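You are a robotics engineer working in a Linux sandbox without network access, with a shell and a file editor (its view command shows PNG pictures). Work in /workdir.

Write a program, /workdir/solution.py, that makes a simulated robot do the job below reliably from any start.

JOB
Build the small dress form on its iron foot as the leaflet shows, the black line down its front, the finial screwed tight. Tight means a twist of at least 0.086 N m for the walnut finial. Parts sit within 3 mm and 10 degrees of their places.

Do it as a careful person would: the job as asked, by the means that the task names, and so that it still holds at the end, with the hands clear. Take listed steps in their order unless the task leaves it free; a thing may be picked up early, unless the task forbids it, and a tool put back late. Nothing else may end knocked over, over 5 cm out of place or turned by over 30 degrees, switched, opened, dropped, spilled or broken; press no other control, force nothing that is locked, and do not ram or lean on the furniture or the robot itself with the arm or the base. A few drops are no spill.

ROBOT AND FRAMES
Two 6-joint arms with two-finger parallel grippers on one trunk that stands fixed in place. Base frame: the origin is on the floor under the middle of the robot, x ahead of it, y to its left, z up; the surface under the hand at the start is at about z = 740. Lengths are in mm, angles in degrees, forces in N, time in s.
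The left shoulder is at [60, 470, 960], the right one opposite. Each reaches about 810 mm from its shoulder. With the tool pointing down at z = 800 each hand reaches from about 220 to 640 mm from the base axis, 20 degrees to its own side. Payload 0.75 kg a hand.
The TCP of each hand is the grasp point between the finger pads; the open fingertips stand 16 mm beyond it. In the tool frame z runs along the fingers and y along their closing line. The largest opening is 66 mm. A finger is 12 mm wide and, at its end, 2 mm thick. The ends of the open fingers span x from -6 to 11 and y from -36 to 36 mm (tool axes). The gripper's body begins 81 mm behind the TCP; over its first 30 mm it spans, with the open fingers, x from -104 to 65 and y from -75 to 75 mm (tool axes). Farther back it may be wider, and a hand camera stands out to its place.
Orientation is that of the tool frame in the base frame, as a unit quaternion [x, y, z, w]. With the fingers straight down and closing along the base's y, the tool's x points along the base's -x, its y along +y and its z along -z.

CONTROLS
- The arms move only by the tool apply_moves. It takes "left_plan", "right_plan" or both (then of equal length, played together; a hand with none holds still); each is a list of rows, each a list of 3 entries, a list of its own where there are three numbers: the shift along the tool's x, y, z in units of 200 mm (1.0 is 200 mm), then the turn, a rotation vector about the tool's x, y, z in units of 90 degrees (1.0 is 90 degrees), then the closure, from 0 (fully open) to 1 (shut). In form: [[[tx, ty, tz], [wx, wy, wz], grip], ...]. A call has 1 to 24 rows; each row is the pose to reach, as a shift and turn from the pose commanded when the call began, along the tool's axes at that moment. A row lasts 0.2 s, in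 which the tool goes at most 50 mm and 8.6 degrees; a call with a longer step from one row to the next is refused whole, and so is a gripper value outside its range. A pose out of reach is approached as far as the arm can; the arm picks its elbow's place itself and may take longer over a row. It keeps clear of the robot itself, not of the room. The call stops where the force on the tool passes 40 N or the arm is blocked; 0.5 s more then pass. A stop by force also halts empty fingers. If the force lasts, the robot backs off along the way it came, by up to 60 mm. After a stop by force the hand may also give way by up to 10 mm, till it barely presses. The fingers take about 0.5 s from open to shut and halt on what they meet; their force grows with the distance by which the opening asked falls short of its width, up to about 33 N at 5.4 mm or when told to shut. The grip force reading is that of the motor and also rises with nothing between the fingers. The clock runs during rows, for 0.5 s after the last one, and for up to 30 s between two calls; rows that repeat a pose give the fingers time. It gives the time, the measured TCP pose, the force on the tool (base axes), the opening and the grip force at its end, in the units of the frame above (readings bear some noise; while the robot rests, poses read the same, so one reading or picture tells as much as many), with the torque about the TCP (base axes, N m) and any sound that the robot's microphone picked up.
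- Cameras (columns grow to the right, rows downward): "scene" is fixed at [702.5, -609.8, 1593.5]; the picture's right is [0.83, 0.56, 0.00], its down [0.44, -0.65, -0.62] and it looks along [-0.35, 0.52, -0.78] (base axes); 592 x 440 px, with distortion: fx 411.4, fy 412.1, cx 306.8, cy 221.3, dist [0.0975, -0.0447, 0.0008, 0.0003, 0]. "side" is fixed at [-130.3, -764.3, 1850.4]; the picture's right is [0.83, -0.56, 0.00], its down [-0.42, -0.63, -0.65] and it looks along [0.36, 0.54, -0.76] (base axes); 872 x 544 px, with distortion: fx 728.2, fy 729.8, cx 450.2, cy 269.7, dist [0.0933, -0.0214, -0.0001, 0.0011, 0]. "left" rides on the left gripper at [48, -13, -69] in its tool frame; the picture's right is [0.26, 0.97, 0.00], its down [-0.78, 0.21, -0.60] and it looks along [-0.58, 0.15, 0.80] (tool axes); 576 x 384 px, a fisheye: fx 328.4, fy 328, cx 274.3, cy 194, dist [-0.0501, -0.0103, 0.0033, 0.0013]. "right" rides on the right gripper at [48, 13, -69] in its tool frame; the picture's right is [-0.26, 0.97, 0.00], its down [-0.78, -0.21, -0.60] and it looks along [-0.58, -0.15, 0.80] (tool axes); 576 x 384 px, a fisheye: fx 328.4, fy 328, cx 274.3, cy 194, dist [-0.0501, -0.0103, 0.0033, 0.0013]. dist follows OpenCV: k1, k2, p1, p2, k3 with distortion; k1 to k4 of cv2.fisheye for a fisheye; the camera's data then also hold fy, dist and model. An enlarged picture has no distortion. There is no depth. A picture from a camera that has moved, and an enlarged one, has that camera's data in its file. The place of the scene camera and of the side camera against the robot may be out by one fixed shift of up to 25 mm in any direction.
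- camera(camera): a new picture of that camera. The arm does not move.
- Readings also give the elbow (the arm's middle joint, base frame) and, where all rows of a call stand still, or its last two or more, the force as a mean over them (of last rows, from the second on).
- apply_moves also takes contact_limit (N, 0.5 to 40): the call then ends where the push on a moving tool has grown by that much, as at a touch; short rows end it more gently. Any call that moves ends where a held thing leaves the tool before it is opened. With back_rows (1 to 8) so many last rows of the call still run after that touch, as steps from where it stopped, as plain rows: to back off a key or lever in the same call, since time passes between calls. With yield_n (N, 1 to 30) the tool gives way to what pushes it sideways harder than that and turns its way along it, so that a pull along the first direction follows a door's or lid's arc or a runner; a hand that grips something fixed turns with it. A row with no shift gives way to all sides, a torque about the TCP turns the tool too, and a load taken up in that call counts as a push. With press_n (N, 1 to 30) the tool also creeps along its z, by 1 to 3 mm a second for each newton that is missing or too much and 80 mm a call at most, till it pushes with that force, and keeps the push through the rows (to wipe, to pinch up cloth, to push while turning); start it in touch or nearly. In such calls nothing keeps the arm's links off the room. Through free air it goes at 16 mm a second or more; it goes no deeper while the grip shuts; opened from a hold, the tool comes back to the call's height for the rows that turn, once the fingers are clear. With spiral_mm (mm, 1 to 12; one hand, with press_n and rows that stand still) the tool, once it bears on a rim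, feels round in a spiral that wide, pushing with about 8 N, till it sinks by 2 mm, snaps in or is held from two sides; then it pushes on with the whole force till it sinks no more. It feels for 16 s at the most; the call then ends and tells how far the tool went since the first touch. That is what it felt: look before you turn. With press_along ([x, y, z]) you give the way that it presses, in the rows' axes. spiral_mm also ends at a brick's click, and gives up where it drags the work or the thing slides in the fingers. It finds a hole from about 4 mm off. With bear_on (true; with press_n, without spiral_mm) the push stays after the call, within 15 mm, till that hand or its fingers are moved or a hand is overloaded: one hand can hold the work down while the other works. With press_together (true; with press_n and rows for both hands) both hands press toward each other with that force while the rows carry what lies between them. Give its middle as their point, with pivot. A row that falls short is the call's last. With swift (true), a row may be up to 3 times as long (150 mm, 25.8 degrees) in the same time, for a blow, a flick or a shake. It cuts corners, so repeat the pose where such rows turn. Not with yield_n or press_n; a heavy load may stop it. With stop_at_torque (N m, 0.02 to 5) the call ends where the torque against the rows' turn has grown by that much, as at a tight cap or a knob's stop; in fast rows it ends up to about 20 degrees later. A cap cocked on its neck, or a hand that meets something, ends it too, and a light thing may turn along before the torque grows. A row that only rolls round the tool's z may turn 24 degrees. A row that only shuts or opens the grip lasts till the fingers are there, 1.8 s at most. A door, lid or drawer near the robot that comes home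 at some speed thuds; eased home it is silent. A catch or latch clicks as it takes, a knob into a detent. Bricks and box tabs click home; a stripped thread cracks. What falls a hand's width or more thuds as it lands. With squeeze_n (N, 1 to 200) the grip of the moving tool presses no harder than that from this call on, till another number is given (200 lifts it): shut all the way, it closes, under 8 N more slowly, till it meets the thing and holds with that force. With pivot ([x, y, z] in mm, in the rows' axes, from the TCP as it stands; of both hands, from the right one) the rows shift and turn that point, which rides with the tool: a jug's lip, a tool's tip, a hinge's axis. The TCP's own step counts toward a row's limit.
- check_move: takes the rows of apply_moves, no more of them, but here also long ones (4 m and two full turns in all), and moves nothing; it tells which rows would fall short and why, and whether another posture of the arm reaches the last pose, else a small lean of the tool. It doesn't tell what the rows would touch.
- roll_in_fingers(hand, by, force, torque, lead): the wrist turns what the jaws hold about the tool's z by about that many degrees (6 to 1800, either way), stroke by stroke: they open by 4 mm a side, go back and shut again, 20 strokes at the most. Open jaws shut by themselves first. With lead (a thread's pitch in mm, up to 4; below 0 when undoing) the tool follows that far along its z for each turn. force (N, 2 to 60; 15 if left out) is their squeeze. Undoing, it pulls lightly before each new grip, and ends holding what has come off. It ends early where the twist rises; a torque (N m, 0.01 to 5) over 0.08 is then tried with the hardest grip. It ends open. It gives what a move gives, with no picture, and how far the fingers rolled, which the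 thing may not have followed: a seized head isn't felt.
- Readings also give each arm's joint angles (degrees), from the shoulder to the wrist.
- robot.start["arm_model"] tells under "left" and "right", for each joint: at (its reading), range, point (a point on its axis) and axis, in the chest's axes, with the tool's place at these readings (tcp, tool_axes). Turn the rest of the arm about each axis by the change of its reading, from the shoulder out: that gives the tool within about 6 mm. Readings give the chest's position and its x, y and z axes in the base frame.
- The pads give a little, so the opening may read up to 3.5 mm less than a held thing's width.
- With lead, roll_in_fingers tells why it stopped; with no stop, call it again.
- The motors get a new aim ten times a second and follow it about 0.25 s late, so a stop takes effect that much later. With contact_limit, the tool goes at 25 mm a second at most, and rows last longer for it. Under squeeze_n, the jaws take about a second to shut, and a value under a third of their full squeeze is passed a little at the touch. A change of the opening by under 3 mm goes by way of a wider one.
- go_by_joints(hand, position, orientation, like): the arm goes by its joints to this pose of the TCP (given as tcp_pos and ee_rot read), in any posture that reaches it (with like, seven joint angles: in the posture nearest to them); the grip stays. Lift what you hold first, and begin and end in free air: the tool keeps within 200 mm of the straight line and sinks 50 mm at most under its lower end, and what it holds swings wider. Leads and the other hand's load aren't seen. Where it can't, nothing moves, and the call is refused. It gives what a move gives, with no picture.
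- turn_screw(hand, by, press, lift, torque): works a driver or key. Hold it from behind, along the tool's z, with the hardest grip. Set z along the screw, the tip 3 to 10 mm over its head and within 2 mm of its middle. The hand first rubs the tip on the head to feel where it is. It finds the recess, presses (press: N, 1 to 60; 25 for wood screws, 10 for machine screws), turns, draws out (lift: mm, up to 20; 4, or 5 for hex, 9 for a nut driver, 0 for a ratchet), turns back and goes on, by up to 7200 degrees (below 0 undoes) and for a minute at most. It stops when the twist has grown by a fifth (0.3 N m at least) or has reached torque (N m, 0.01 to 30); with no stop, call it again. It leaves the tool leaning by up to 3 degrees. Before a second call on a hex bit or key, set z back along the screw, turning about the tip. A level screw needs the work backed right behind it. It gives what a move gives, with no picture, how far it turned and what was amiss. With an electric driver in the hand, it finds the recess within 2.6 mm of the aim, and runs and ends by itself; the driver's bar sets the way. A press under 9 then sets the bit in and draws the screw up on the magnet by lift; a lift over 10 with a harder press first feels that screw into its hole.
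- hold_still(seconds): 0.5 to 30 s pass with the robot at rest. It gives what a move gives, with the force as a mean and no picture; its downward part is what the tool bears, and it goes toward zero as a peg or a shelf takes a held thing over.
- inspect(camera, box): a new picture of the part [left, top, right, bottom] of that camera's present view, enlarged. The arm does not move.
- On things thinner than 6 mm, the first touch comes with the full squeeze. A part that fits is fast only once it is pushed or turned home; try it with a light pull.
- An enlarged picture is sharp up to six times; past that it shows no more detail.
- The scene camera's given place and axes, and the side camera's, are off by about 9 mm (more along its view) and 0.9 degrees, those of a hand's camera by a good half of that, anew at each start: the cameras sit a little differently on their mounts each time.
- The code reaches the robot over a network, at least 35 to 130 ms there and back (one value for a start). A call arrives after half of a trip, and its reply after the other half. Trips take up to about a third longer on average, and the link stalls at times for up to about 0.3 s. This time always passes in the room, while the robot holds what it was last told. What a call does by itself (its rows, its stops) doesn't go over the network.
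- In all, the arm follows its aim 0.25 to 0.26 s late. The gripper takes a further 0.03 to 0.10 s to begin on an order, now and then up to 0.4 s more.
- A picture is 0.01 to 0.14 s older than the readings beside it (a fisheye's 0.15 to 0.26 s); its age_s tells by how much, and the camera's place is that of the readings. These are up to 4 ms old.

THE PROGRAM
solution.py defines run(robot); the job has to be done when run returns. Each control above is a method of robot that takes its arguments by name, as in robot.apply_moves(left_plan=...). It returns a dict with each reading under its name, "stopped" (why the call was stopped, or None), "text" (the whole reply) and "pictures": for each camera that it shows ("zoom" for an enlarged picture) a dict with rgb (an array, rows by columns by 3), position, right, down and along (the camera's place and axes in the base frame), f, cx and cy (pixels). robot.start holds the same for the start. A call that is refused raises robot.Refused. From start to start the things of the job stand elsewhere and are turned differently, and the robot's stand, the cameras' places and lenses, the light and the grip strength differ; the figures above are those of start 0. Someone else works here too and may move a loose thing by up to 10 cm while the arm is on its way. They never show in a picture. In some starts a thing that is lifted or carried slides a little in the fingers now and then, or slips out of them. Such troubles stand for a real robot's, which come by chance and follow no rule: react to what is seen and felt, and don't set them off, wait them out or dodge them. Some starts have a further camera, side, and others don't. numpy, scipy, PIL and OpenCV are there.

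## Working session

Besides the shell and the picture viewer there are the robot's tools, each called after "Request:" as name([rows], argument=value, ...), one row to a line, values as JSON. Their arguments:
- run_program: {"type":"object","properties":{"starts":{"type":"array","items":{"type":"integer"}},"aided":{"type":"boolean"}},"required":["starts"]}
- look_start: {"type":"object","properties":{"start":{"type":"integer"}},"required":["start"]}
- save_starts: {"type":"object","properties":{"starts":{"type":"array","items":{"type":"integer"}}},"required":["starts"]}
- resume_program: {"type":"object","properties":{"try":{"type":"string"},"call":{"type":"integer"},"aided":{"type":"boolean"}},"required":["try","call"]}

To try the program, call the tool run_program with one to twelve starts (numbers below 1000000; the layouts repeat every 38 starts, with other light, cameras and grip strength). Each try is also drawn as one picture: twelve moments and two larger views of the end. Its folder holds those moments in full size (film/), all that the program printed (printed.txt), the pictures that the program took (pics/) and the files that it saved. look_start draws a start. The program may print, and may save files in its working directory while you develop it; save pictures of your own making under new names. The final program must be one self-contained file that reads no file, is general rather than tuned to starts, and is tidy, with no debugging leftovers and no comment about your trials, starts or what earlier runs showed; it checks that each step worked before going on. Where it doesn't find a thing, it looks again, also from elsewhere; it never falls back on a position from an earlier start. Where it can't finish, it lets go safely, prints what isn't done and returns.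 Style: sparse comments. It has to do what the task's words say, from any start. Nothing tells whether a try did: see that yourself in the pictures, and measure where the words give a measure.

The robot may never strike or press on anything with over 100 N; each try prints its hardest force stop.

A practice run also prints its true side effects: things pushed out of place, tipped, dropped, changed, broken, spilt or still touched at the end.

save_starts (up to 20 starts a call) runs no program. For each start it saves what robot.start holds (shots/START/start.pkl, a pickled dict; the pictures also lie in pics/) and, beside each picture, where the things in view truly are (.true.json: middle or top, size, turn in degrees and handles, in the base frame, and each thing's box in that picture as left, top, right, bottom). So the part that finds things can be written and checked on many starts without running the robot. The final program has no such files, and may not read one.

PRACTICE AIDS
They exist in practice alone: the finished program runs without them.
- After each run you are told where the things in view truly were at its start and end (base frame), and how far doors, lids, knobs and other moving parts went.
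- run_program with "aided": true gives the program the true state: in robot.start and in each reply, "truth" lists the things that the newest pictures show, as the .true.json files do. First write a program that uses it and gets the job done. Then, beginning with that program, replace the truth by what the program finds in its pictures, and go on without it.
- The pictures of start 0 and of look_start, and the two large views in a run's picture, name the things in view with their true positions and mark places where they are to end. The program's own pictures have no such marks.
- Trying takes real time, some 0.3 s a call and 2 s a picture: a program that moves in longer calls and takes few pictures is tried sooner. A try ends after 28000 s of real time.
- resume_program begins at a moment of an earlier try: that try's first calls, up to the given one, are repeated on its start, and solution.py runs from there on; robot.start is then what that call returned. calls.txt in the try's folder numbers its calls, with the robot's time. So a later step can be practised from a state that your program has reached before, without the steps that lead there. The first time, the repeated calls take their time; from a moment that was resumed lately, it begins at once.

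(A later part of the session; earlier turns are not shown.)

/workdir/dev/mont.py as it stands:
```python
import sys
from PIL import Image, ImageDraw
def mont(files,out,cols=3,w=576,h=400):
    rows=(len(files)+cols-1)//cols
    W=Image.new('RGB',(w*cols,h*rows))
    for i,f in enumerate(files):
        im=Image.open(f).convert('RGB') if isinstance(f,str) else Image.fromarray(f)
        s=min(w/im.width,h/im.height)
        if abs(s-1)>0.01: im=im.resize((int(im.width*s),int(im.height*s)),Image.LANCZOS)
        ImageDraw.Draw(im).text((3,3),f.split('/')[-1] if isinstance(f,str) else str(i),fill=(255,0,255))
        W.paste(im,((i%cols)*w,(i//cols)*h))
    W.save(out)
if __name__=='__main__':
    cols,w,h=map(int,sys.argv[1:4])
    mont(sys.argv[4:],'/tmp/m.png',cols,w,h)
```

View /tmp/m.png

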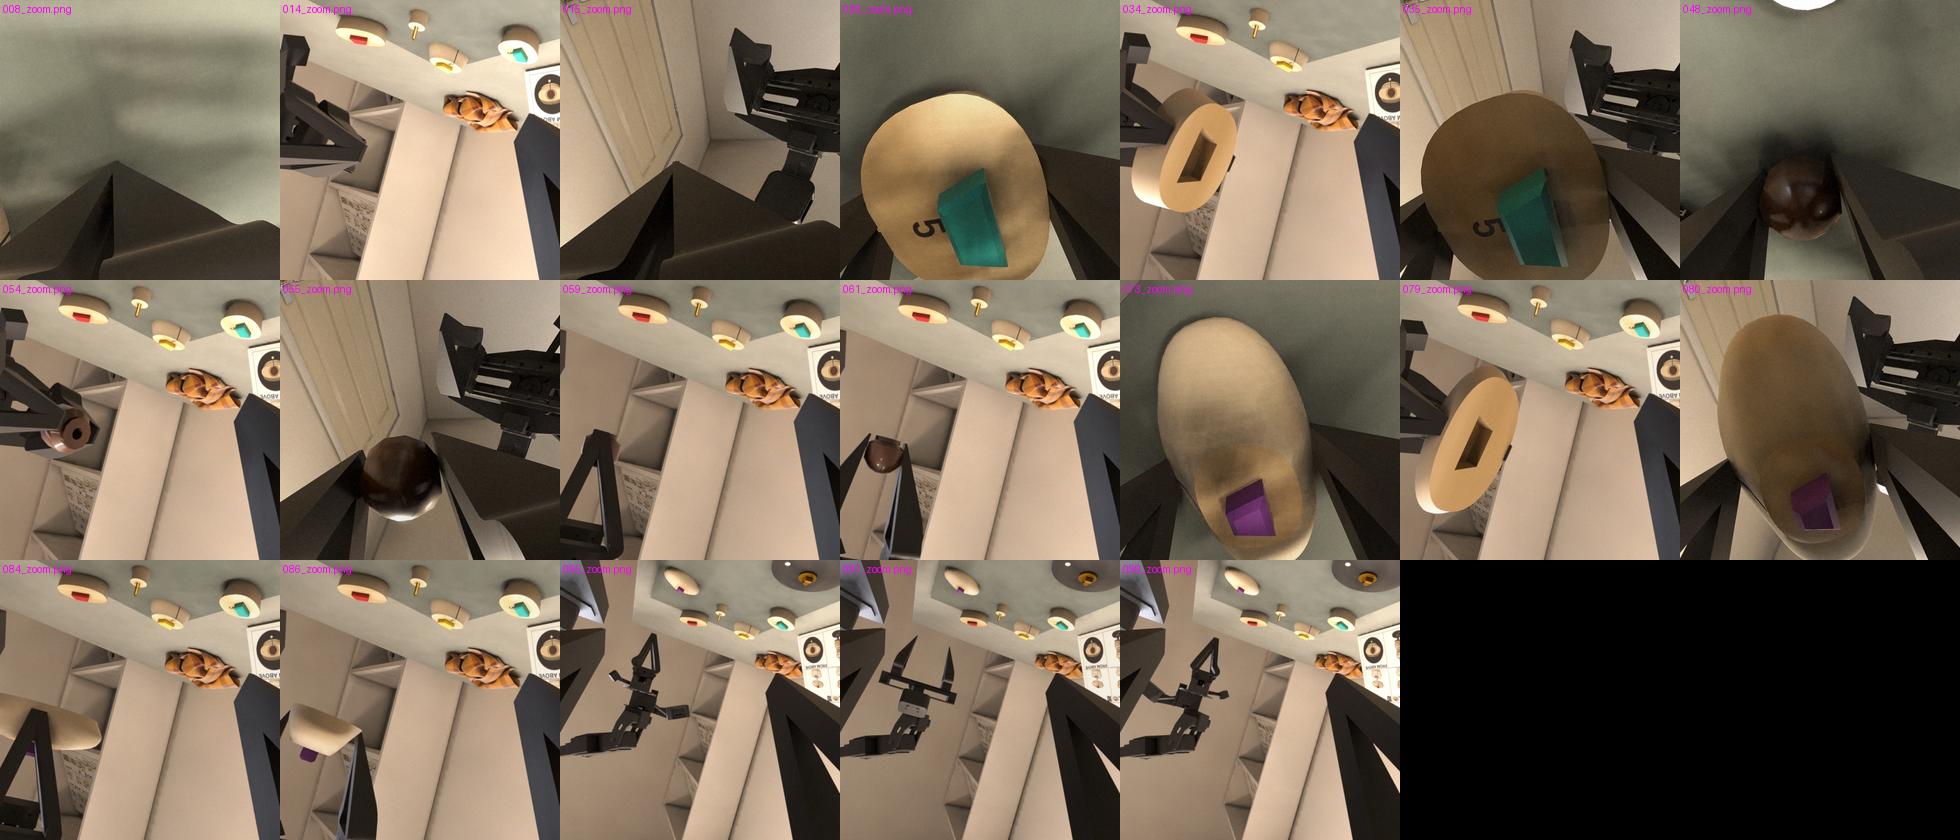

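```bash
cd /workdir; ls; ls src dev runs; cat src/a_geom.py
```

```text
dev
pics
runs
shots
solution.py
src
start0
dev:
base0.py
e1.py
e2.py
e3.py
kin.py
mont.py
sf.pkl
shapefit.py

runs:
002_start0
003_start0
004_start0
005_start0
005_start114
005_start38
005_start76
006_start0
006_start1
006_start10
006_start11
006_start13
006_start14
006_start17
006_start2
006_start4
006_start6
006_start7
006_start9

src:
a_geom.py
"""Builds the dress form: one arm stacks the parts, the other fetches for it and watches each joint."""
import itertools
import math

import cv2
import numpy as np
from scipy.optimize import least_squares, linear_sum_assignment
from scipy.spatial import ConvexHull

cv2.setNumThreads(1)

UP = np.array([0.0, 0.0, 1.0])


# ---------------------------------------------------------------- poses (mm, degrees)

def unit(v):
    v = np.asarray(v, float)
    return v / (np.linalg.norm(v, axis=-1, keepdims=True) + 1e-12)


def norm(v):
    return np.linalg.norm(v, axis=-1)


def wrap(angle):
    return (angle + 180) % 360 - 180


def bearing(v):
    return math.degrees(math.atan2(v[1], v[0]))


def heading(angle):
    return np.array([math.cos(math.radians(angle)), math.sin(math.radians(angle)), 0.0])


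def between(a, b):
    return math.degrees(math.acos(np.clip(unit(a) @ unit(b), -1, 1)))


def pose(shift=(0, 0, 0), turn=(0, 0, 0)):
    T = np.eye(4)
    T[:3, :3] = cv2.Rodrigues(np.radians(np.asarray(turn, float)))[0]
    T[:3, 3] = shift
    return T


def spin(angle):
    return pose(turn=(0, 0, angle))


def turn_of(T):
    R = T[:3, :3]
    s = np.array([R[2, 1] - R[1, 2], R[0, 2] - R[2, 0], R[1, 0] - R[0, 1]]) / 2
    c = (np.trace(R) - 1) / 2
    if c < -0.99:
        return np.degrees(cv2.Rodrigues(np.ascontiguousarray(R))[0].ravel())
    return unit(s) * math.degrees(math.atan2(norm(s), c))


def inv(T):
    U = np.eye(4)
    U[:3, :3] = T[:3, :3].T
    U[:3, 3] = -U[:3, :3] @ T[:3, 3]
    return U


def apply(T, points):
    return np.asarray(points, float) @ T[:3, :3].T + T[:3, 3]


def moved(T, shift, turn=(0, 0, 0)):
    """T shifted, and turned about its own origin, both in the outer axes."""
    U = pose(turn=turn) @ T
    U[:3, 3] = T[:3, 3] + shift
    return U


def raised(T, dz):
    return moved(T, UP * dz)


def placed(T, local, point):
    """T shifted so that its point `local` lies at `point`."""
    return moved(T, np.asarray(point, float) - apply(T, local))


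def gap(A, B):
    """Shift and turn that take pose A to pose B, in the outer axes."""
    return B[:3, 3] - A[:3, 3], turn_of(B[:3, :3] @ A[:3, :3].T)


def tilt_of(T):
    return between(T[:3, 2], UP)


def levelled(T, axis=UP):
    """T with the least turn that lays its z along the axis."""
    return moved(T, 0, unit(np.cross(T[:3, 2], axis)) * between(T[:3, 2], axis))


def yaw_of(T):
    return bearing(levelled(T)[:3, 0])


# ---------------------------------------------------------------- shapes

class Solid:
    """A body lofted through rings of points, or, from a single ring, a flat mark."""

    def __init__(self, rings, crease=28):
        rings = np.asarray(rings, float)
        m, n = rings.shape[:2]
        self.points = rings.reshape(-1, 3)
        at = np.arange(m * n).reshape(m, n)
        nxt = np.roll(rings, -1, 1)
        caps = np.repeat(unit(np.cross(rings, nxt).sum(1))[:, None], n, 1)
        walls = unit(np.cross(nxt[1:] - rings[:-1], rings[1:] - nxt[:-1]))
        first = -caps[:1] if m > 1 else caps
        self.ends = np.stack([np.r_[at, at[:-1]], np.r_[np.roll(at, -1, 1), at[1:]]], -1).reshape(-1, 2)
        self.normals = np.stack([np.r_[first, walls, walls].reshape(-1, 3),
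                                 np.r_[walls, caps[-1:], np.roll(walls, 1, 1)].reshape(-1, 3)])
        self.sharp = (self.normals[0] * self.normals[1]).sum(1) < math.cos(math.radians(crease))
        self.flat = m == 1
        self._planes = None
        self._coarse = rings[:, ::max(1, n // 24)].reshape(-1, 3)

    def edges_from(self, eye):
        facing = (self.normals * unit(eye - self.points[self.ends[:, 0]])).sum(2)
        if self.flat:
            return self.ends[facing[0] > 0.2]
        front = facing > 0
        return self.ends[(front[0] != front[1]) | (self.sharp & front[0])]

    def hides(self, eye, points, grow):
        if self._planes is None:
            self._planes = np.unique(ConvexHull(self._coarse).equations.round(3), axis=0).astype(np.float32)
        normal, offset = self._planes[:, :3], self._planes[:, 3] - np.float32(grow)
        middle = self._coarse.mean(0)
        rays = points - eye
        near = norm(np.cross(middle - eye, unit(rays))) < norm(self._coarse - middle).max() + grow
        room = -(normal @ eye.astype(np.float32) + offset)
        rate = rays[near].astype(np.float32) @ normal.T + np.float32(1e-9)
        t = room / rate
        near[near] = np.where(rate < 0, t, 0).max(1, initial=0) < np.where(rate > 0, t, 1).min(1, initial=1)
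        return near


def oval(z, a, b=None, y=0.0, power=2.0, n=72):
    t = np.arange(n) * 2 * np.pi / n
    r = (np.abs(np.cos(t)) ** power + np.abs(np.sin(t)) ** power) ** (-1 / power)
    return np.c_[a * r * np.cos(t), y + (b or a) * r * np.sin(t), np.full(n, float(z))]


def trapezoid(z, back, front, depth, inset=0.0):
    slope = (back - front) / depth / 2
    side = inset * math.hypot(1, slope)
    b, f, d = back / 2 - side - slope * inset, front / 2 - side + slope * inset, depth / 2 - inset
    return np.array([[-f, -d, z], [f, -d, z], [b, d, z], [-b, d, z]])


# ---------------------------------------------------------------- pictures

class View:
    """An enlarged (pinhole) picture and the pose of its camera."""

    def __init__(self, picture, camera_pose):
        self.rgb = np.ascontiguousarray(picture["rgb"])
        self.f = picture["f"]
        self.centre = np.array([picture["cx"], picture["cy"]])
        self.pose = camera_pose
        self.size = np.array(self.rgb.shape[1::-1])
        self.tone = cv2.GaussianBlur(np.log(self.rgb.astype(np.float32) + 40), (0, 0), 0.9)

    def project(self, in_camera):
        return in_camera[..., :2] / np.maximum(in_camera[..., 2:], 5) * self.f + self.centre

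    def pixel(self, points):
        return self.project(apply(inv(self.pose), points))

    def ray(self, pixel):
        xy = (np.asarray(pixel, float) - self.centre) / self.f
        return np.concatenate([xy, np.ones_like(xy[..., :1])], -1) @ self.pose[:3, :3].T

    def ground(self, pixel, z):
        ray = self.ray(pixel)
        return self.pose[:3, 3] + ray * (z - self.pose[2, 3]) / np.minimum(ray[..., 2:], -1e-3)

    def shows(self, pixels, margin=3):
        return ((pixels > margin) & (pixels < self.size - 1 - margin)).all(-1)

    def find_edges(self, pixels, normals, reach):
        """For each pixel, the offset along its normal to the likeliest edge, and that edge's strength (0 to 1)."""
        steps = np.arange(-int(reach) - 2, int(reach) + 3, dtype=float)
        across = normals[:, ::-1] * [1, -1]
        grid = pixels[:, None] + normals[:, None] * steps[:, None]
        lanes = [cv2.remap(self.tone, (grid + k * across[:, None]).astype(np.float32), None, cv2.INTER_LINEAR,
                           borderMode=cv2.BORDER_REPLICATE) for k in (-2, 0, 2)]
        mean = sum(lanes) / 3
        slope = contrast(mean[:, 2:] - mean[:, :-2]) / 2
        skew = contrast(lanes[2] - lanes[0])[:, 2:-2] / 4
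        before, here, after = slope[:, :-2], slope[:, 1:-1], slope[:, 2:]
        clean = np.maximum(here - 1.2 * skew - 0.004, 0)
        strength = clean / (clean + 0.025) * ((here >= before) & (here > after))
        offset = steps[2:-2] + np.clip(0.5 * (after - before) / np.maximum(2 * here - before - after, 1e-6), -1, 1)
        best = (strength * np.exp(-(offset / reach) ** 2)).argmax(1)
        rows = np.arange(len(best))
        return offset[rows, best], strength[rows, best]


def contrast(change):
    """Size of a change of log colour, in which hue counts for more than brightness."""
    grey = change.mean(-1, keepdims=True)
    return np.sqrt(grey[..., 0] ** 2 + 2.0 * ((change - grey) ** 2).sum(-1))


def outline(view, solids, T, blockers=(), spacing=5.0):
    """Evenly spaced points on the visible edges of solids at pose T (camera frame): points, directions."""
    back = inv(T)
    eye = back[:3, 3]
    points, ways, owner = [], [], []
    for k, solid in enumerate(solids):
        ends = solid.points[solid.edges_from(eye)]
        seen = view.project(apply(T, ends))
        run = np.r_[0, np.cumsum(np.minimum(norm(seen[:, 1] - seen[:, 0]), 2000))]
        at = np.arange(spacing / 2, run[-1], spacing)
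        i = np.searchsorted(run, at, "right") - 1
        way = ends[i, 1] - ends[i, 0]
        points.append(ends[i, 0] + way * ((at - run[i]) / (run[i + 1] - run[i]))[:, None])
        ways.append(unit(way))
        owner.append(np.full(len(i), k))
    points, ways, owner = np.concatenate(points), np.concatenate(ways), np.concatenate(owner)
    keep = view.shows(view.project(apply(T, points)))
    for k, solid in enumerate(solids):
        if not solid.flat:
            test = keep & (owner != k)
            keep[test] = ~solid.hides(eye, points[test], -0.5)
    for solid, B, grow in blockers:
        into = inv(B) @ T
        keep[keep] = ~solid.hides(apply(into, eye), apply(into, points[keep]), grow)
    return points[keep], ways[keep]


def on_screen(view, T, points, ways):
    pixels = view.project(apply(T, points))
    along = unit(view.project(apply(T, points + 0.05 * ways)) - pixels)
    return pixels, along[:, ::-1] * [1, -1]
```

```bash
cd /workdir; cat dev/shapefit.py; cat dev/base0.py; cat dev/kin.py
```

```text
import sys,pickle,json,os
sys.path.insert(0,'/workdir/src'); sys.path.insert(0,'/workdir/dev')
from a_geom import *
from mont import mont
np.set_printoptions(precision=2,suppress=True,linewidth=170)
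TR={'foot':(522,-60,-90),'column':(375,62,30),'plate':(405.5,267,85),'hem':(433,-435,42.6),'hip':(480,83,-113),'belly':(578,-378,178),'waist':(315,297,48),'rib':(597,-228,-24),'bust':(306,53,85),'shoulder':(353,-269,-22),'neck':(551,-305,177),'ring':(373,-58,-175),'finial':(427,-23,56)}
SEC=['hem','hip','belly','waist','rib','bust','shoulder']
Z=np.r_[np.arange(0,144,6),np.arange(144,169,3)]
P0={'a':np.interp(Z,[0,24,48,72,96,120,144,153,159,165,168],[42,44,40,30,31,36,39.5,45,42,29,19]),
 'b':np.interp(Z,[0,24,48,72,96,120,130,144,156,168],[26.5,28,26,21,22,26,28,25,21,14]),'c':Z*0.,'n':[2.3],'g':3.5*np.exp(-((Z-127)/13)**2),'lobe':[3.3,1.8],'h':[24.],
 'big':[33,22,15,9,1.5,1.5],'small':[15,8,12,9,2,1.6],'line':[1.0],
 'plate':[13,42,26.5,42,26.5,2.2,0],'column':[55,13.5,13,12,11.5,12,13,13.],'foot':[7,8.5,11,13.5,15.3,16.5,20,14,38,4,13.5,60],
 'neck':[19,13.5,12.5,12,12,40,3,2,1.5],'ring':[10,14.5,3.5],'finial':[10,12,13,13,12,9.5,6,2,25]}
def key(z,p): return Solid([trapezoid(z,*p[:3]),trapezoid(z+p[3]-p[4],*p[:3]),trapezoid(z+p[3],*p[:3],p[5])])
def torso(z,a,b,c,pw,g=0,ph=30,sg=15):
    r=oval(z,a,1,0,pw); r[:,1]*=np.where(r[:,1]<0,b-c,b+c)
    t=np.degrees(np.arctan2(abs(r[:,0]),-r[:,1])); r[:,:2]+=unit(r[:,:2])*(g*(np.exp(-((t-ph)/sg)**2)+np.exp(-((t+ph)/sg)**2)))[:,None]
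    return r
def build(n,P):
    if n in SEC:
        k=SEC.index(n); I=np.where((Z>=24*k)&(Z<=24*k+24))[0]; z=(Z[I]-24*k)*P['h'][0]/24
        RR=np.array([torso(z[j],P['a'][i],P['b'][i],P['c'][i],P['n'][0],P['g'][i],*(P['lobe']*10)) for j,i in enumerate(I)]); f=RR[:,54,1]; w=P['line'][0]
        out=[Solid(RR,crease=40),key(z[-1],P['small' if k==6 else 'big'])]
        out.append(Solid([np.r_[np.c_[0*z+w,f-.1,z],np.c_[0*z-w,f-.1,z][::-1]]]))
        if k==6: out.append(Solid(RR[-1:]))
        return out
    p=P[n]
    if n=='plate': return [Solid([torso(0,p[1],p[2],p[6],p[5]),torso(p[0],p[3],p[4],p[6],p[5])]),key(p[0],P['big'])]
    if n=='column': return [Solid([oval(p[0]*i/6,p[1+i],n=48) for i in range(7)]),key(p[0],P['small'])]
    if n=='foot': return [Solid([oval(0,p[11])]+[oval(z,r) for z,r in zip(p[:6],[p[11],57,48,36,24,14])],crease=70),Solid([oval(p[5],p[7],n=48),oval(p[6],p[7],n=48)]),key(p[6],P['small']),Solid([oval(p[10],p[9],y=-p[8],n=24)])]
    if n=='neck': return [Solid([oval(p[0]*i/3,p[1+i],n=48) for i in range(4)]),Solid([oval(p[0],p[6],n=24),oval(p[5]-p[8],p[6],n=24),oval(p[5],p[7],n=24)],crease=45)]
    if n=='ring': return [Solid([oval(0,p[1],n=48),oval(p[0],p[1],n=48)]),Solid([oval(p[0],p[2],n=24)])]
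    if n=='finial': return [Solid([oval(z,r,n=48) for z,r in zip([0,3,7,13,17,21,23.5,p[8]],p[:8])],crease=50)]
def campose(s):
    T=np.eye(4); M=np.c_[s['right'],s['down'],s['along']]; u,_,v=np.linalg.svd(M); T[:3,:3]=u@v; T[:3,3]=s['position']; return T
def bary(view,solids,T,blockers):
    pts,ways=outline(view,solids,T,blockers,4.0)
    if len(pts)==0: return pts,ways,None
    V=np.concatenate([s.points for s in solids]); o=np.cumsum([0]+[len(s.points) for s in solids])
    E=np.concatenate([s.edges_from(inv(T)[:3,3])+o[k] for k,s in enumerate(solids)])
    A,B=V[E[:,0]],V[E[:,1]]; d=B-A
    t=np.clip(((pts[:,None]-A)*d).sum(2)/(d*d).sum(1),0,1); j=norm(pts[:,None]-A-t[...,None]*d).argmin(1)
    return pts,ways,(E[j,0],E[j,1],t[np.arange(len(j)),j])
def coarse(view,solids,T,R):
    k=3; g=cv2.resize(view.tone,None,fx=1/k,fy=1/k,interpolation=cv2.INTER_AREA)
    gx,gy=cv2.Sobel(g,-1,1,0)/8,cv2.Sobel(g,-1,0,1)/8
    M=[]
    for a in np.arange(8)*np.pi/8:
        c=np.maximum(contrast(gx*np.cos(a)+gy*np.sin(a))-1.2*contrast(-gx*np.sin(a)+gy*np.cos(a)),0).astype(np.float32); M.append(np.pad(cv2.GaussianBlur(cv2.dilate(c/(c+.04),np.ones((3,3))),(0,0),1),R))
    px,nm=on_screen(view,T,*outline(view,solids,T,(),6))
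    o=np.round(np.arctan2(nm[:,1],nm[:,0])/np.pi*8).astype(int)%8; q=np.minimum((px/k).astype(int),np.array(g.shape[1::-1])-1)
    S=sum(M[c][y:y+2*R+1,x:x+2*R+1] for c,(x,y) in zip(o,q))
    y,x=np.unravel_index(S.argmax(),S.shape); return np.array([x-R,y-R])*k
def draw(view,items):
    im=view.rgb.copy()
    for px in items:
        for x,y in np.round(px).astype(int): im[y,x]=(0,255,255); im[y+1,x]=(0,255,255)
    return im
if __name__=='__main__':
    S=pickle.load(open('/workdir/runs/004_start0/shots.pkl','rb'))
    V=[View(s,campose(s)) for s in S]
    cam=[s['cam'] if s['cam'] in('scene','side') else i for i,s in enumerate(S)]
    if os.path.exists('/tmp/sf.pkl'): P,O,C=pickle.load(open('/tmp/sf.pkl','rb')); sched=eval(sys.argv[1])
    else:
        P={k:np.array(v,float) for k,v in P0.items()}
        O={n:pose((x,y,749),(0,0,w)) for n,(x,y,w) in TR.items()}; C={}
        for c in('scene','side'):
            X,U=[],[]
            for s,v in zip(S,V):
                if s['cam']==c:
                    T=inv(v.pose)@O[s['tag']]; d=coarse(v,build(s['tag'],P),T,36); X.append(O[s['tag']][:3,3]); U.append((v.project(T[:3,3])+d-v.centre)/v.f); C0=v.pose
            def f(x):
                q=apply(inv(C0@pose(x[:3],x[3:])),X); return ((q[:,:2]/q[:,2:]-U)*1000).ravel()
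            r=least_squares(f,np.zeros(6),loss='cauchy',diff_step=1e-3); print(c,r.x,r.fun); C[c]=C0@pose(r.x[:3],r.x[3:])
        for i,(s,v) in enumerate(zip(S,V)):
            if cam[i]==i:
                T=inv(v.pose)@O[s['tag']]; d=coarse(v,build(s['tag'],P),T,40); C[i]=v.pose@pose(np.r_[-d/v.f*T[2,3],0])
        sched=[(14,0,0),(10,0,0),(10,0,0),(7,0,0),(10,1,0),(8,1,0),(6,1,0),(6,1,0),(4,1,0),(4,1,0),(3,1,0)]
    names=list(TR); keys=list(P); off=dict(zip(keys,np.cumsum([0]+[len(P[k]) for k in keys]))); NP=sum(len(v) for v in P.values())
    oi={n:NP+6*i for i,n in enumerate(names)}; ci={c:NP+78+6*i for i,c in enumerate(C)}; N=NP+78+6*len(C)
    for reach,shape,multi in sched:
        M={n:build(n,P) for n in names}; D={}
        for n in names:
            V0=np.concatenate([s.points for s in M[n]]); cols=[];ds=[]
            for k in (['a','b','c','g','lobe','n','h','line'] if n in SEC else [n])+['big','small']:
                for j in range(len(P[k])):
                    if k in 'abcg' and not 24*SEC.index(n)<=Z[j]<=24*SEC.index(n)+24: continue
                    P[k][j]+=.01; d=(np.concatenate([s.points for s in build(n,P)])-V0)/.01; P[k][j]-=.01; cols.append(off[k]+j); ds.append(d)
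            D[n]=(cols,np.stack(ds,-1))
        H=np.zeros((N,N)); g=np.zeros(N); stats=[]; ims=[]
        for i,(s,v) in enumerate(zip(S,V)):
            Ci=inv(C[cam[i]]); items=[]
            near=[n for n in names if n==s['tag'] or ((Ci@O[n])[2,3]>60 and v.shows(v.project((Ci@O[n])[:3,3]),-30))]
            for n in (near if multi and cam[i]==i else [s['tag']]):
                T=Ci@O[n]
                pts,ways,b=bary(v,M[n],T,[(M[m][0],Ci@O[m],1) for m in near if m!=n])
                if len(pts)<10: continue
                px,nm=on_screen(v,T,pts,ways); e,st=v.find_edges(px,nm,reach); items.append(px)
                w=st/(1+(e/(reach/4))**2)**2
                if n==s['tag']: stats.append(((abs(e)<1)*(st>.1)).mean())
                X=apply(T,pts); G=np.c_[nm,-(nm*X[:,:2]).sum(1)/X[:,2]]*v.f/X[:,2:]; Go=G@T[:3,:3]
                cols,d=D[n]; dP=d[b[0]]*(1-b[2])[:,None,None]+d[b[1]]*b[2][:,None,None]
                J=np.c_[np.einsum('ij,ijk->ik',Go,dP)*shape,Go,np.radians(np.cross(pts,Go)),-G,-np.radians(np.cross(X,G))]
                I=np.r_[cols,oi[n]+np.arange(6),ci[cam[i]]+np.arange(6)]
                H[np.ix_(I,I)]+=J.T@(J*w[:,None]); g[I]+=J.T@(w*e)
            ims.append(draw(v,items))
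        x=np.concatenate([P[k] for k in keys]); x0=np.concatenate([P0[k] for k in keys])
        H[range(NP),range(NP)]+=3; g[:NP]+=.3*(x0-x)
        for k in 'abcg':
            for j in range(1,len(Z)-2):
                if j in(23,24): continue
                r=np.zeros(N); r[off[k]+j-1:off[k]+j+3]=[1,-3,3,-1]; wt=(10 if j<22 else 1)*shape*(5 if k=='c' else 1)
                H+=wt*np.outer(r,r); g-=wt*r*(r[:NP]@x)
        for n in names:
            Dl=inv(O[n])@pose((*TR[n][:2],749),(0,0,TR[n][2]))@pose((0,-(M[n][0].points[:,1].max()+M[n][0].points[:,1].min())/2,0)); W=np.array([30,30,1e5,1e5,1e5,10.]); I=oi[n]+np.arange(6)
            H[I,I]+=W; g[I]+=W*np.r_[Dl[:3,3],turn_of(Dl)]
        for c in C:
            I=ci[c]+np.arange(6); H[I,I]+=np.array([.05]*3+[.3]*3)*reach
        dx=np.linalg.solve(H,g)
        for k in keys: P[k]+=dx[off[k]:off[k]+len(P[k])]
        for n in names: O[n]=O[n]@pose(dx[oi[n]:oi[n]+3],dx[oi[n]+3:oi[n]+6])
        for c in C: C[c]=C[c]@pose(dx[ci[c]:ci[c]+3],dx[ci[c]+3:ci[c]+6])
        print(reach,np.mean(stats).round(3),flush=True)
    pickle.dump((P,O,C),open('/tmp/sf.pkl','wb'))
    for k in keys: print(k,P[k])
    for n in names: print(n,O[n][:2,3]-TR[n][:2],round(wrap(yaw_of(O[n])-TR[n][2]),1),np.array([st for st,s in zip(stats,S) if s['tag']==n]))
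    pickle.dump(ims,open('/tmp/ims.pkl','wb'))
import math, pickle, time
import numpy as np
from scipy.spatial.transform import Rotation as Rot

def pose(R=None, p=(0, 0, 0)):
    T = np.eye(4)
    if R is not None: T[:3, :3] = R
    T[:3, 3] = p
    return T
def rot(v): return Rot.from_rotvec(np.asarray(v, float), degrees=True).as_matrix()
def rotvec(R): return Rot.from_matrix(R[:3, :3]).as_rotvec(degrees=True)
def inv(T): return pose(T[:3, :3].T, -T[:3, :3].T @ T[:3, 3])
def unit(v): return np.asarray(v, float) / np.linalg.norm(v)
def down(yaw, tilt=0):
    """yaw: direction the bracket points to; tilt: fingers lean that way"""
    return rot([0, 0, yaw]) @ rot([0, 180 - tilt, 0])

class Arm:
    def __init__(self, rig, side):
        self.rig, self.side = rig, side
        self.sg = 1 if side == 'right' else -1
        self.sh = np.array([60., -470 * self.sg, 960])
        self.cmd = self.T.copy(); self.grip = 0
    @property
    def T(self):
        r = self.rig.last
        return pose(Rot.from_quat(r[self.side + '_ee_rot']).as_matrix(), r[self.side + '_tcp_pos'])
    def get(self, k): return self.rig.last[self.side + '_' + k]
    def fk(self, q):
        R = rot([0, 0, q[0]])
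        p = self.sh + R @ rot([0, q[1] + 11.24, 0]) @ [0, 0, 305.85]
        R = R @ rot([0, q[1] + q[2], 0]); p = p + R @ [0, 0, 300.]
        R = R @ rot([0, 0, q[3]]) @ rot([0, q[4], 0]) @ rot([0, 0, q[5]])
        return pose(R, p + R @ [0, 0, 199.7])
    def ik(self, T):
        w = T[:3, 3] - 199.7 * T[:3, 2] - self.sh
        d = np.linalg.norm(w); a, b = 305.85, 300.
        if d > 603: return None
        q0 = math.degrees(math.atan2(w[1], w[0]))
        e = math.degrees(math.atan2(math.hypot(w[0], w[1]), w[2]))
        u = e - math.degrees(math.acos((a * a + d * d - b * b) / (2 * a * d)))
        f = e + math.degrees(math.acos((b * b + d * d - a * a) / (2 * b * d)))
        M = (rot([0, 0, q0]) @ rot([0, f, 0])).T @ T[:3, :3]
        return np.r_[q0, u - 11.24, f - u + 11.24, Rot.from_matrix(M).as_euler('ZYZ', degrees=True)]
    def play(self, Ts, grip=None, **kw):
        if grip is not None: self.grip = grip
        for i in range(0, len(Ts), 24):
            rows = []
            for T in Ts[i:i + 24]:
                D = inv(self.cmd) @ T
                rows.append([(D[:3, 3] / 200).tolist(), (rotvec(D) / 90).tolist(), float(self.grip)])
            r = self.rig.call('apply_moves', **{self.side + '_plan': rows}, **kw)
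            self.cmd = T.copy()
            if r['stopped']:
                print('STOP', r['stopped']); self.cmd = self.T.copy(); return r
        return r
    def line(self, T, step=30, turn=8, **kw):
        d = T[:3, 3] - self.cmd[:3, 3]; w = rotvec(T @ inv(self.cmd))
        n = max(1, math.ceil(np.linalg.norm(d) / step), math.ceil(np.linalg.norm(w) / turn))
        return self.play([pose(rot(w * k / n) @ self.cmd[:3, :3], self.cmd[:3, 3] + d * k / n) for k in range(1, n + 1)], **kw)
    def joint(self, T, **kw):
        qa, qb = self.ik(self.cmd), self.ik(T)
        n = 1
        while True:
            Ts = [self.fk(qa + (qb - qa) * k / n) for k in range(n + 1)]
            if all(np.linalg.norm(A[:3, 3] - B[:3, 3]) < 45 and np.linalg.norm(rotvec(inv(A) @ B)) < 8 for A, B in zip(Ts, Ts[1:])): break
            n += 1
        for i in range(1, n + 1, 20): r = self.play(Ts[i:i + 20], **kw)
        return r

class Rig:
    def __init__(self, robot):
        self.robot = robot; self.last = robot.start; self.log = []; self.shots = []
        self.L, self.R = Arm(self, 'left'), Arm(self, 'right')
    def call(self, name, **kw):
        r = getattr(self.robot, name)(**kw)
        if 'time' in r: self.last = r
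        return r
    def zoom(self, cam, box=None, tag=None):
        r = self.robot.inspect(camera=cam, box=[int(v) for v in box]) if box is not None else self.robot.camera(camera=cam)
        p = list(r['pictures'].values())[0]
        self.shots.append(dict(p, cam=cam, tag=tag, box=box, L=self.L.T, R=self.R.T, Lc=self.L.cmd.copy(), Rc=self.R.cmd.copy(), read={k: v for k, v in self.last.items() if k not in ('pictures', 'text')}))
        return p
    def save(self): pickle.dump(self.shots, open('shots.pkl', 'wb'))
    def fixed(self, cam, p, r, tag=None):
        c = self.robot.start['pictures'][cam]; v = np.array(p) - c['position']; z = v @ c['along']
        x, y = v @ c['right'] / z, v @ c['down'] / z; r2 = x * x + y * y; k = 1 + c['dist'][0] * r2 + c['dist'][1] * r2 * r2
        u, w, h = c['cx'] + c['f'] * x * k, c['cy'] + c['f'] * y * k, c['f'] * r / z
        H, W = c['rgb'].shape[:2]
        return self.zoom(cam, [max(0, u - h), max(0, w - h), min(W, u + h), min(H, w + h)], tag)
import sys; sys.path.insert(0,'/workdir/dev')
from shapefit import *
S=pickle.load(open('/workdir/runs/004_start0/shots.pkl','rb')); P,O,C=pickle.load(open('/workdir/dev/sf.pkl','rb'))
def chain(q,sg):
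    F=[];T=pose((60,-470*sg,960),(0,0,q[0]));F.append((T[:3,3],T[:3,2]))
    T=T@pose(turn=(0,q[1],0));F.append((T[:3,3],T[:3,1]))
    T=T@pose((59.6,0,300),(0,q[2],0));F.append((T[:3,3],T[:3,1]))
    T=T@pose((0,0,300),(0,0,q[3]));F.append((T[:3,3],T[:3,2]))
    T=T@pose(turn=(0,q[4],0));F.append((T[:3,3],T[:3,1]))
    T=T@pose((0,0,199.7),(0,0,q[5]));F.append((T[:3,3],T[:3,2]))
    return T,F
def grav(q,sg):
    T,F=chain(q,sg); M=[(1,.8,(F[1][0]*.3+F[2][0]*.7)),(2,.75,(F[2][0]*.4+F[3][0]*.6)),(5,.75,apply(T,(-10,0,-115)))]
    return np.array([sum(m*9.81e-3*np.cross(p-F[j][0],-UP)@F[j][1] for k,m,p in M if k>=j) for j in range(6)])
for side in('right','left'):
    sg=1 if side=='right' else -1
    I=[i for i,s in enumerate(S) if s['cam']==side and s['tag'] not in('neck','ring','finial')]; K=side[0].upper()
    X0=inv(S[I[0]][K])@campose(S[I[0]])
    Q=np.array([np.array(S[i]['read'][side+'_joint angles'])[[0,1,3,4,5,6]]*[sg,1,1,sg,1,sg] for i in I]); G=np.array([grav(q,sg) for q in Q])
    print('fk err',np.array([np.concatenate(gap(chain(q,sg)[0],S[i][K])) for q,i in zip(Q,I)]).std(0),'G',G.mean(0),G.std(0))
    for mode in (0,1):
        def f(x):
            X=pose(x[:3],x[3:6])@X0
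            return np.concatenate([np.concatenate(gap(S[i][K]@inv(chain(q,sg)[0])@chain(q+x[6:12]+mode*x[12:18]*g,sg)[0],C[i]@inv(X)))*[1,1,1,3,3,3] for i,q,g in zip(I,Q,G)]+[x*np.r_[[.02]*3,[.5]*3,[.05]*12]])
        r=least_squares(f,np.zeros(18)+.01,loss='soft_l1',f_scale=.5,jac='3-point'); print(side,mode,r.x.reshape(3,6)); E=r.fun[:-18].reshape(-1,6)/[1,1,1,3,3,3]; print(E.std(0),np.median(abs(E),0)*1.48)
    for i,e,q in list(zip(I,E,Q))[:14]:
        T,F=chain(q,sg); J=np.array([np.r_[np.radians(np.cross(a,T[:3,3]-p)),a] for p,a in F]).T
        print(S[i]['tag'],q,e,np.linalg.solve(J,e))
```

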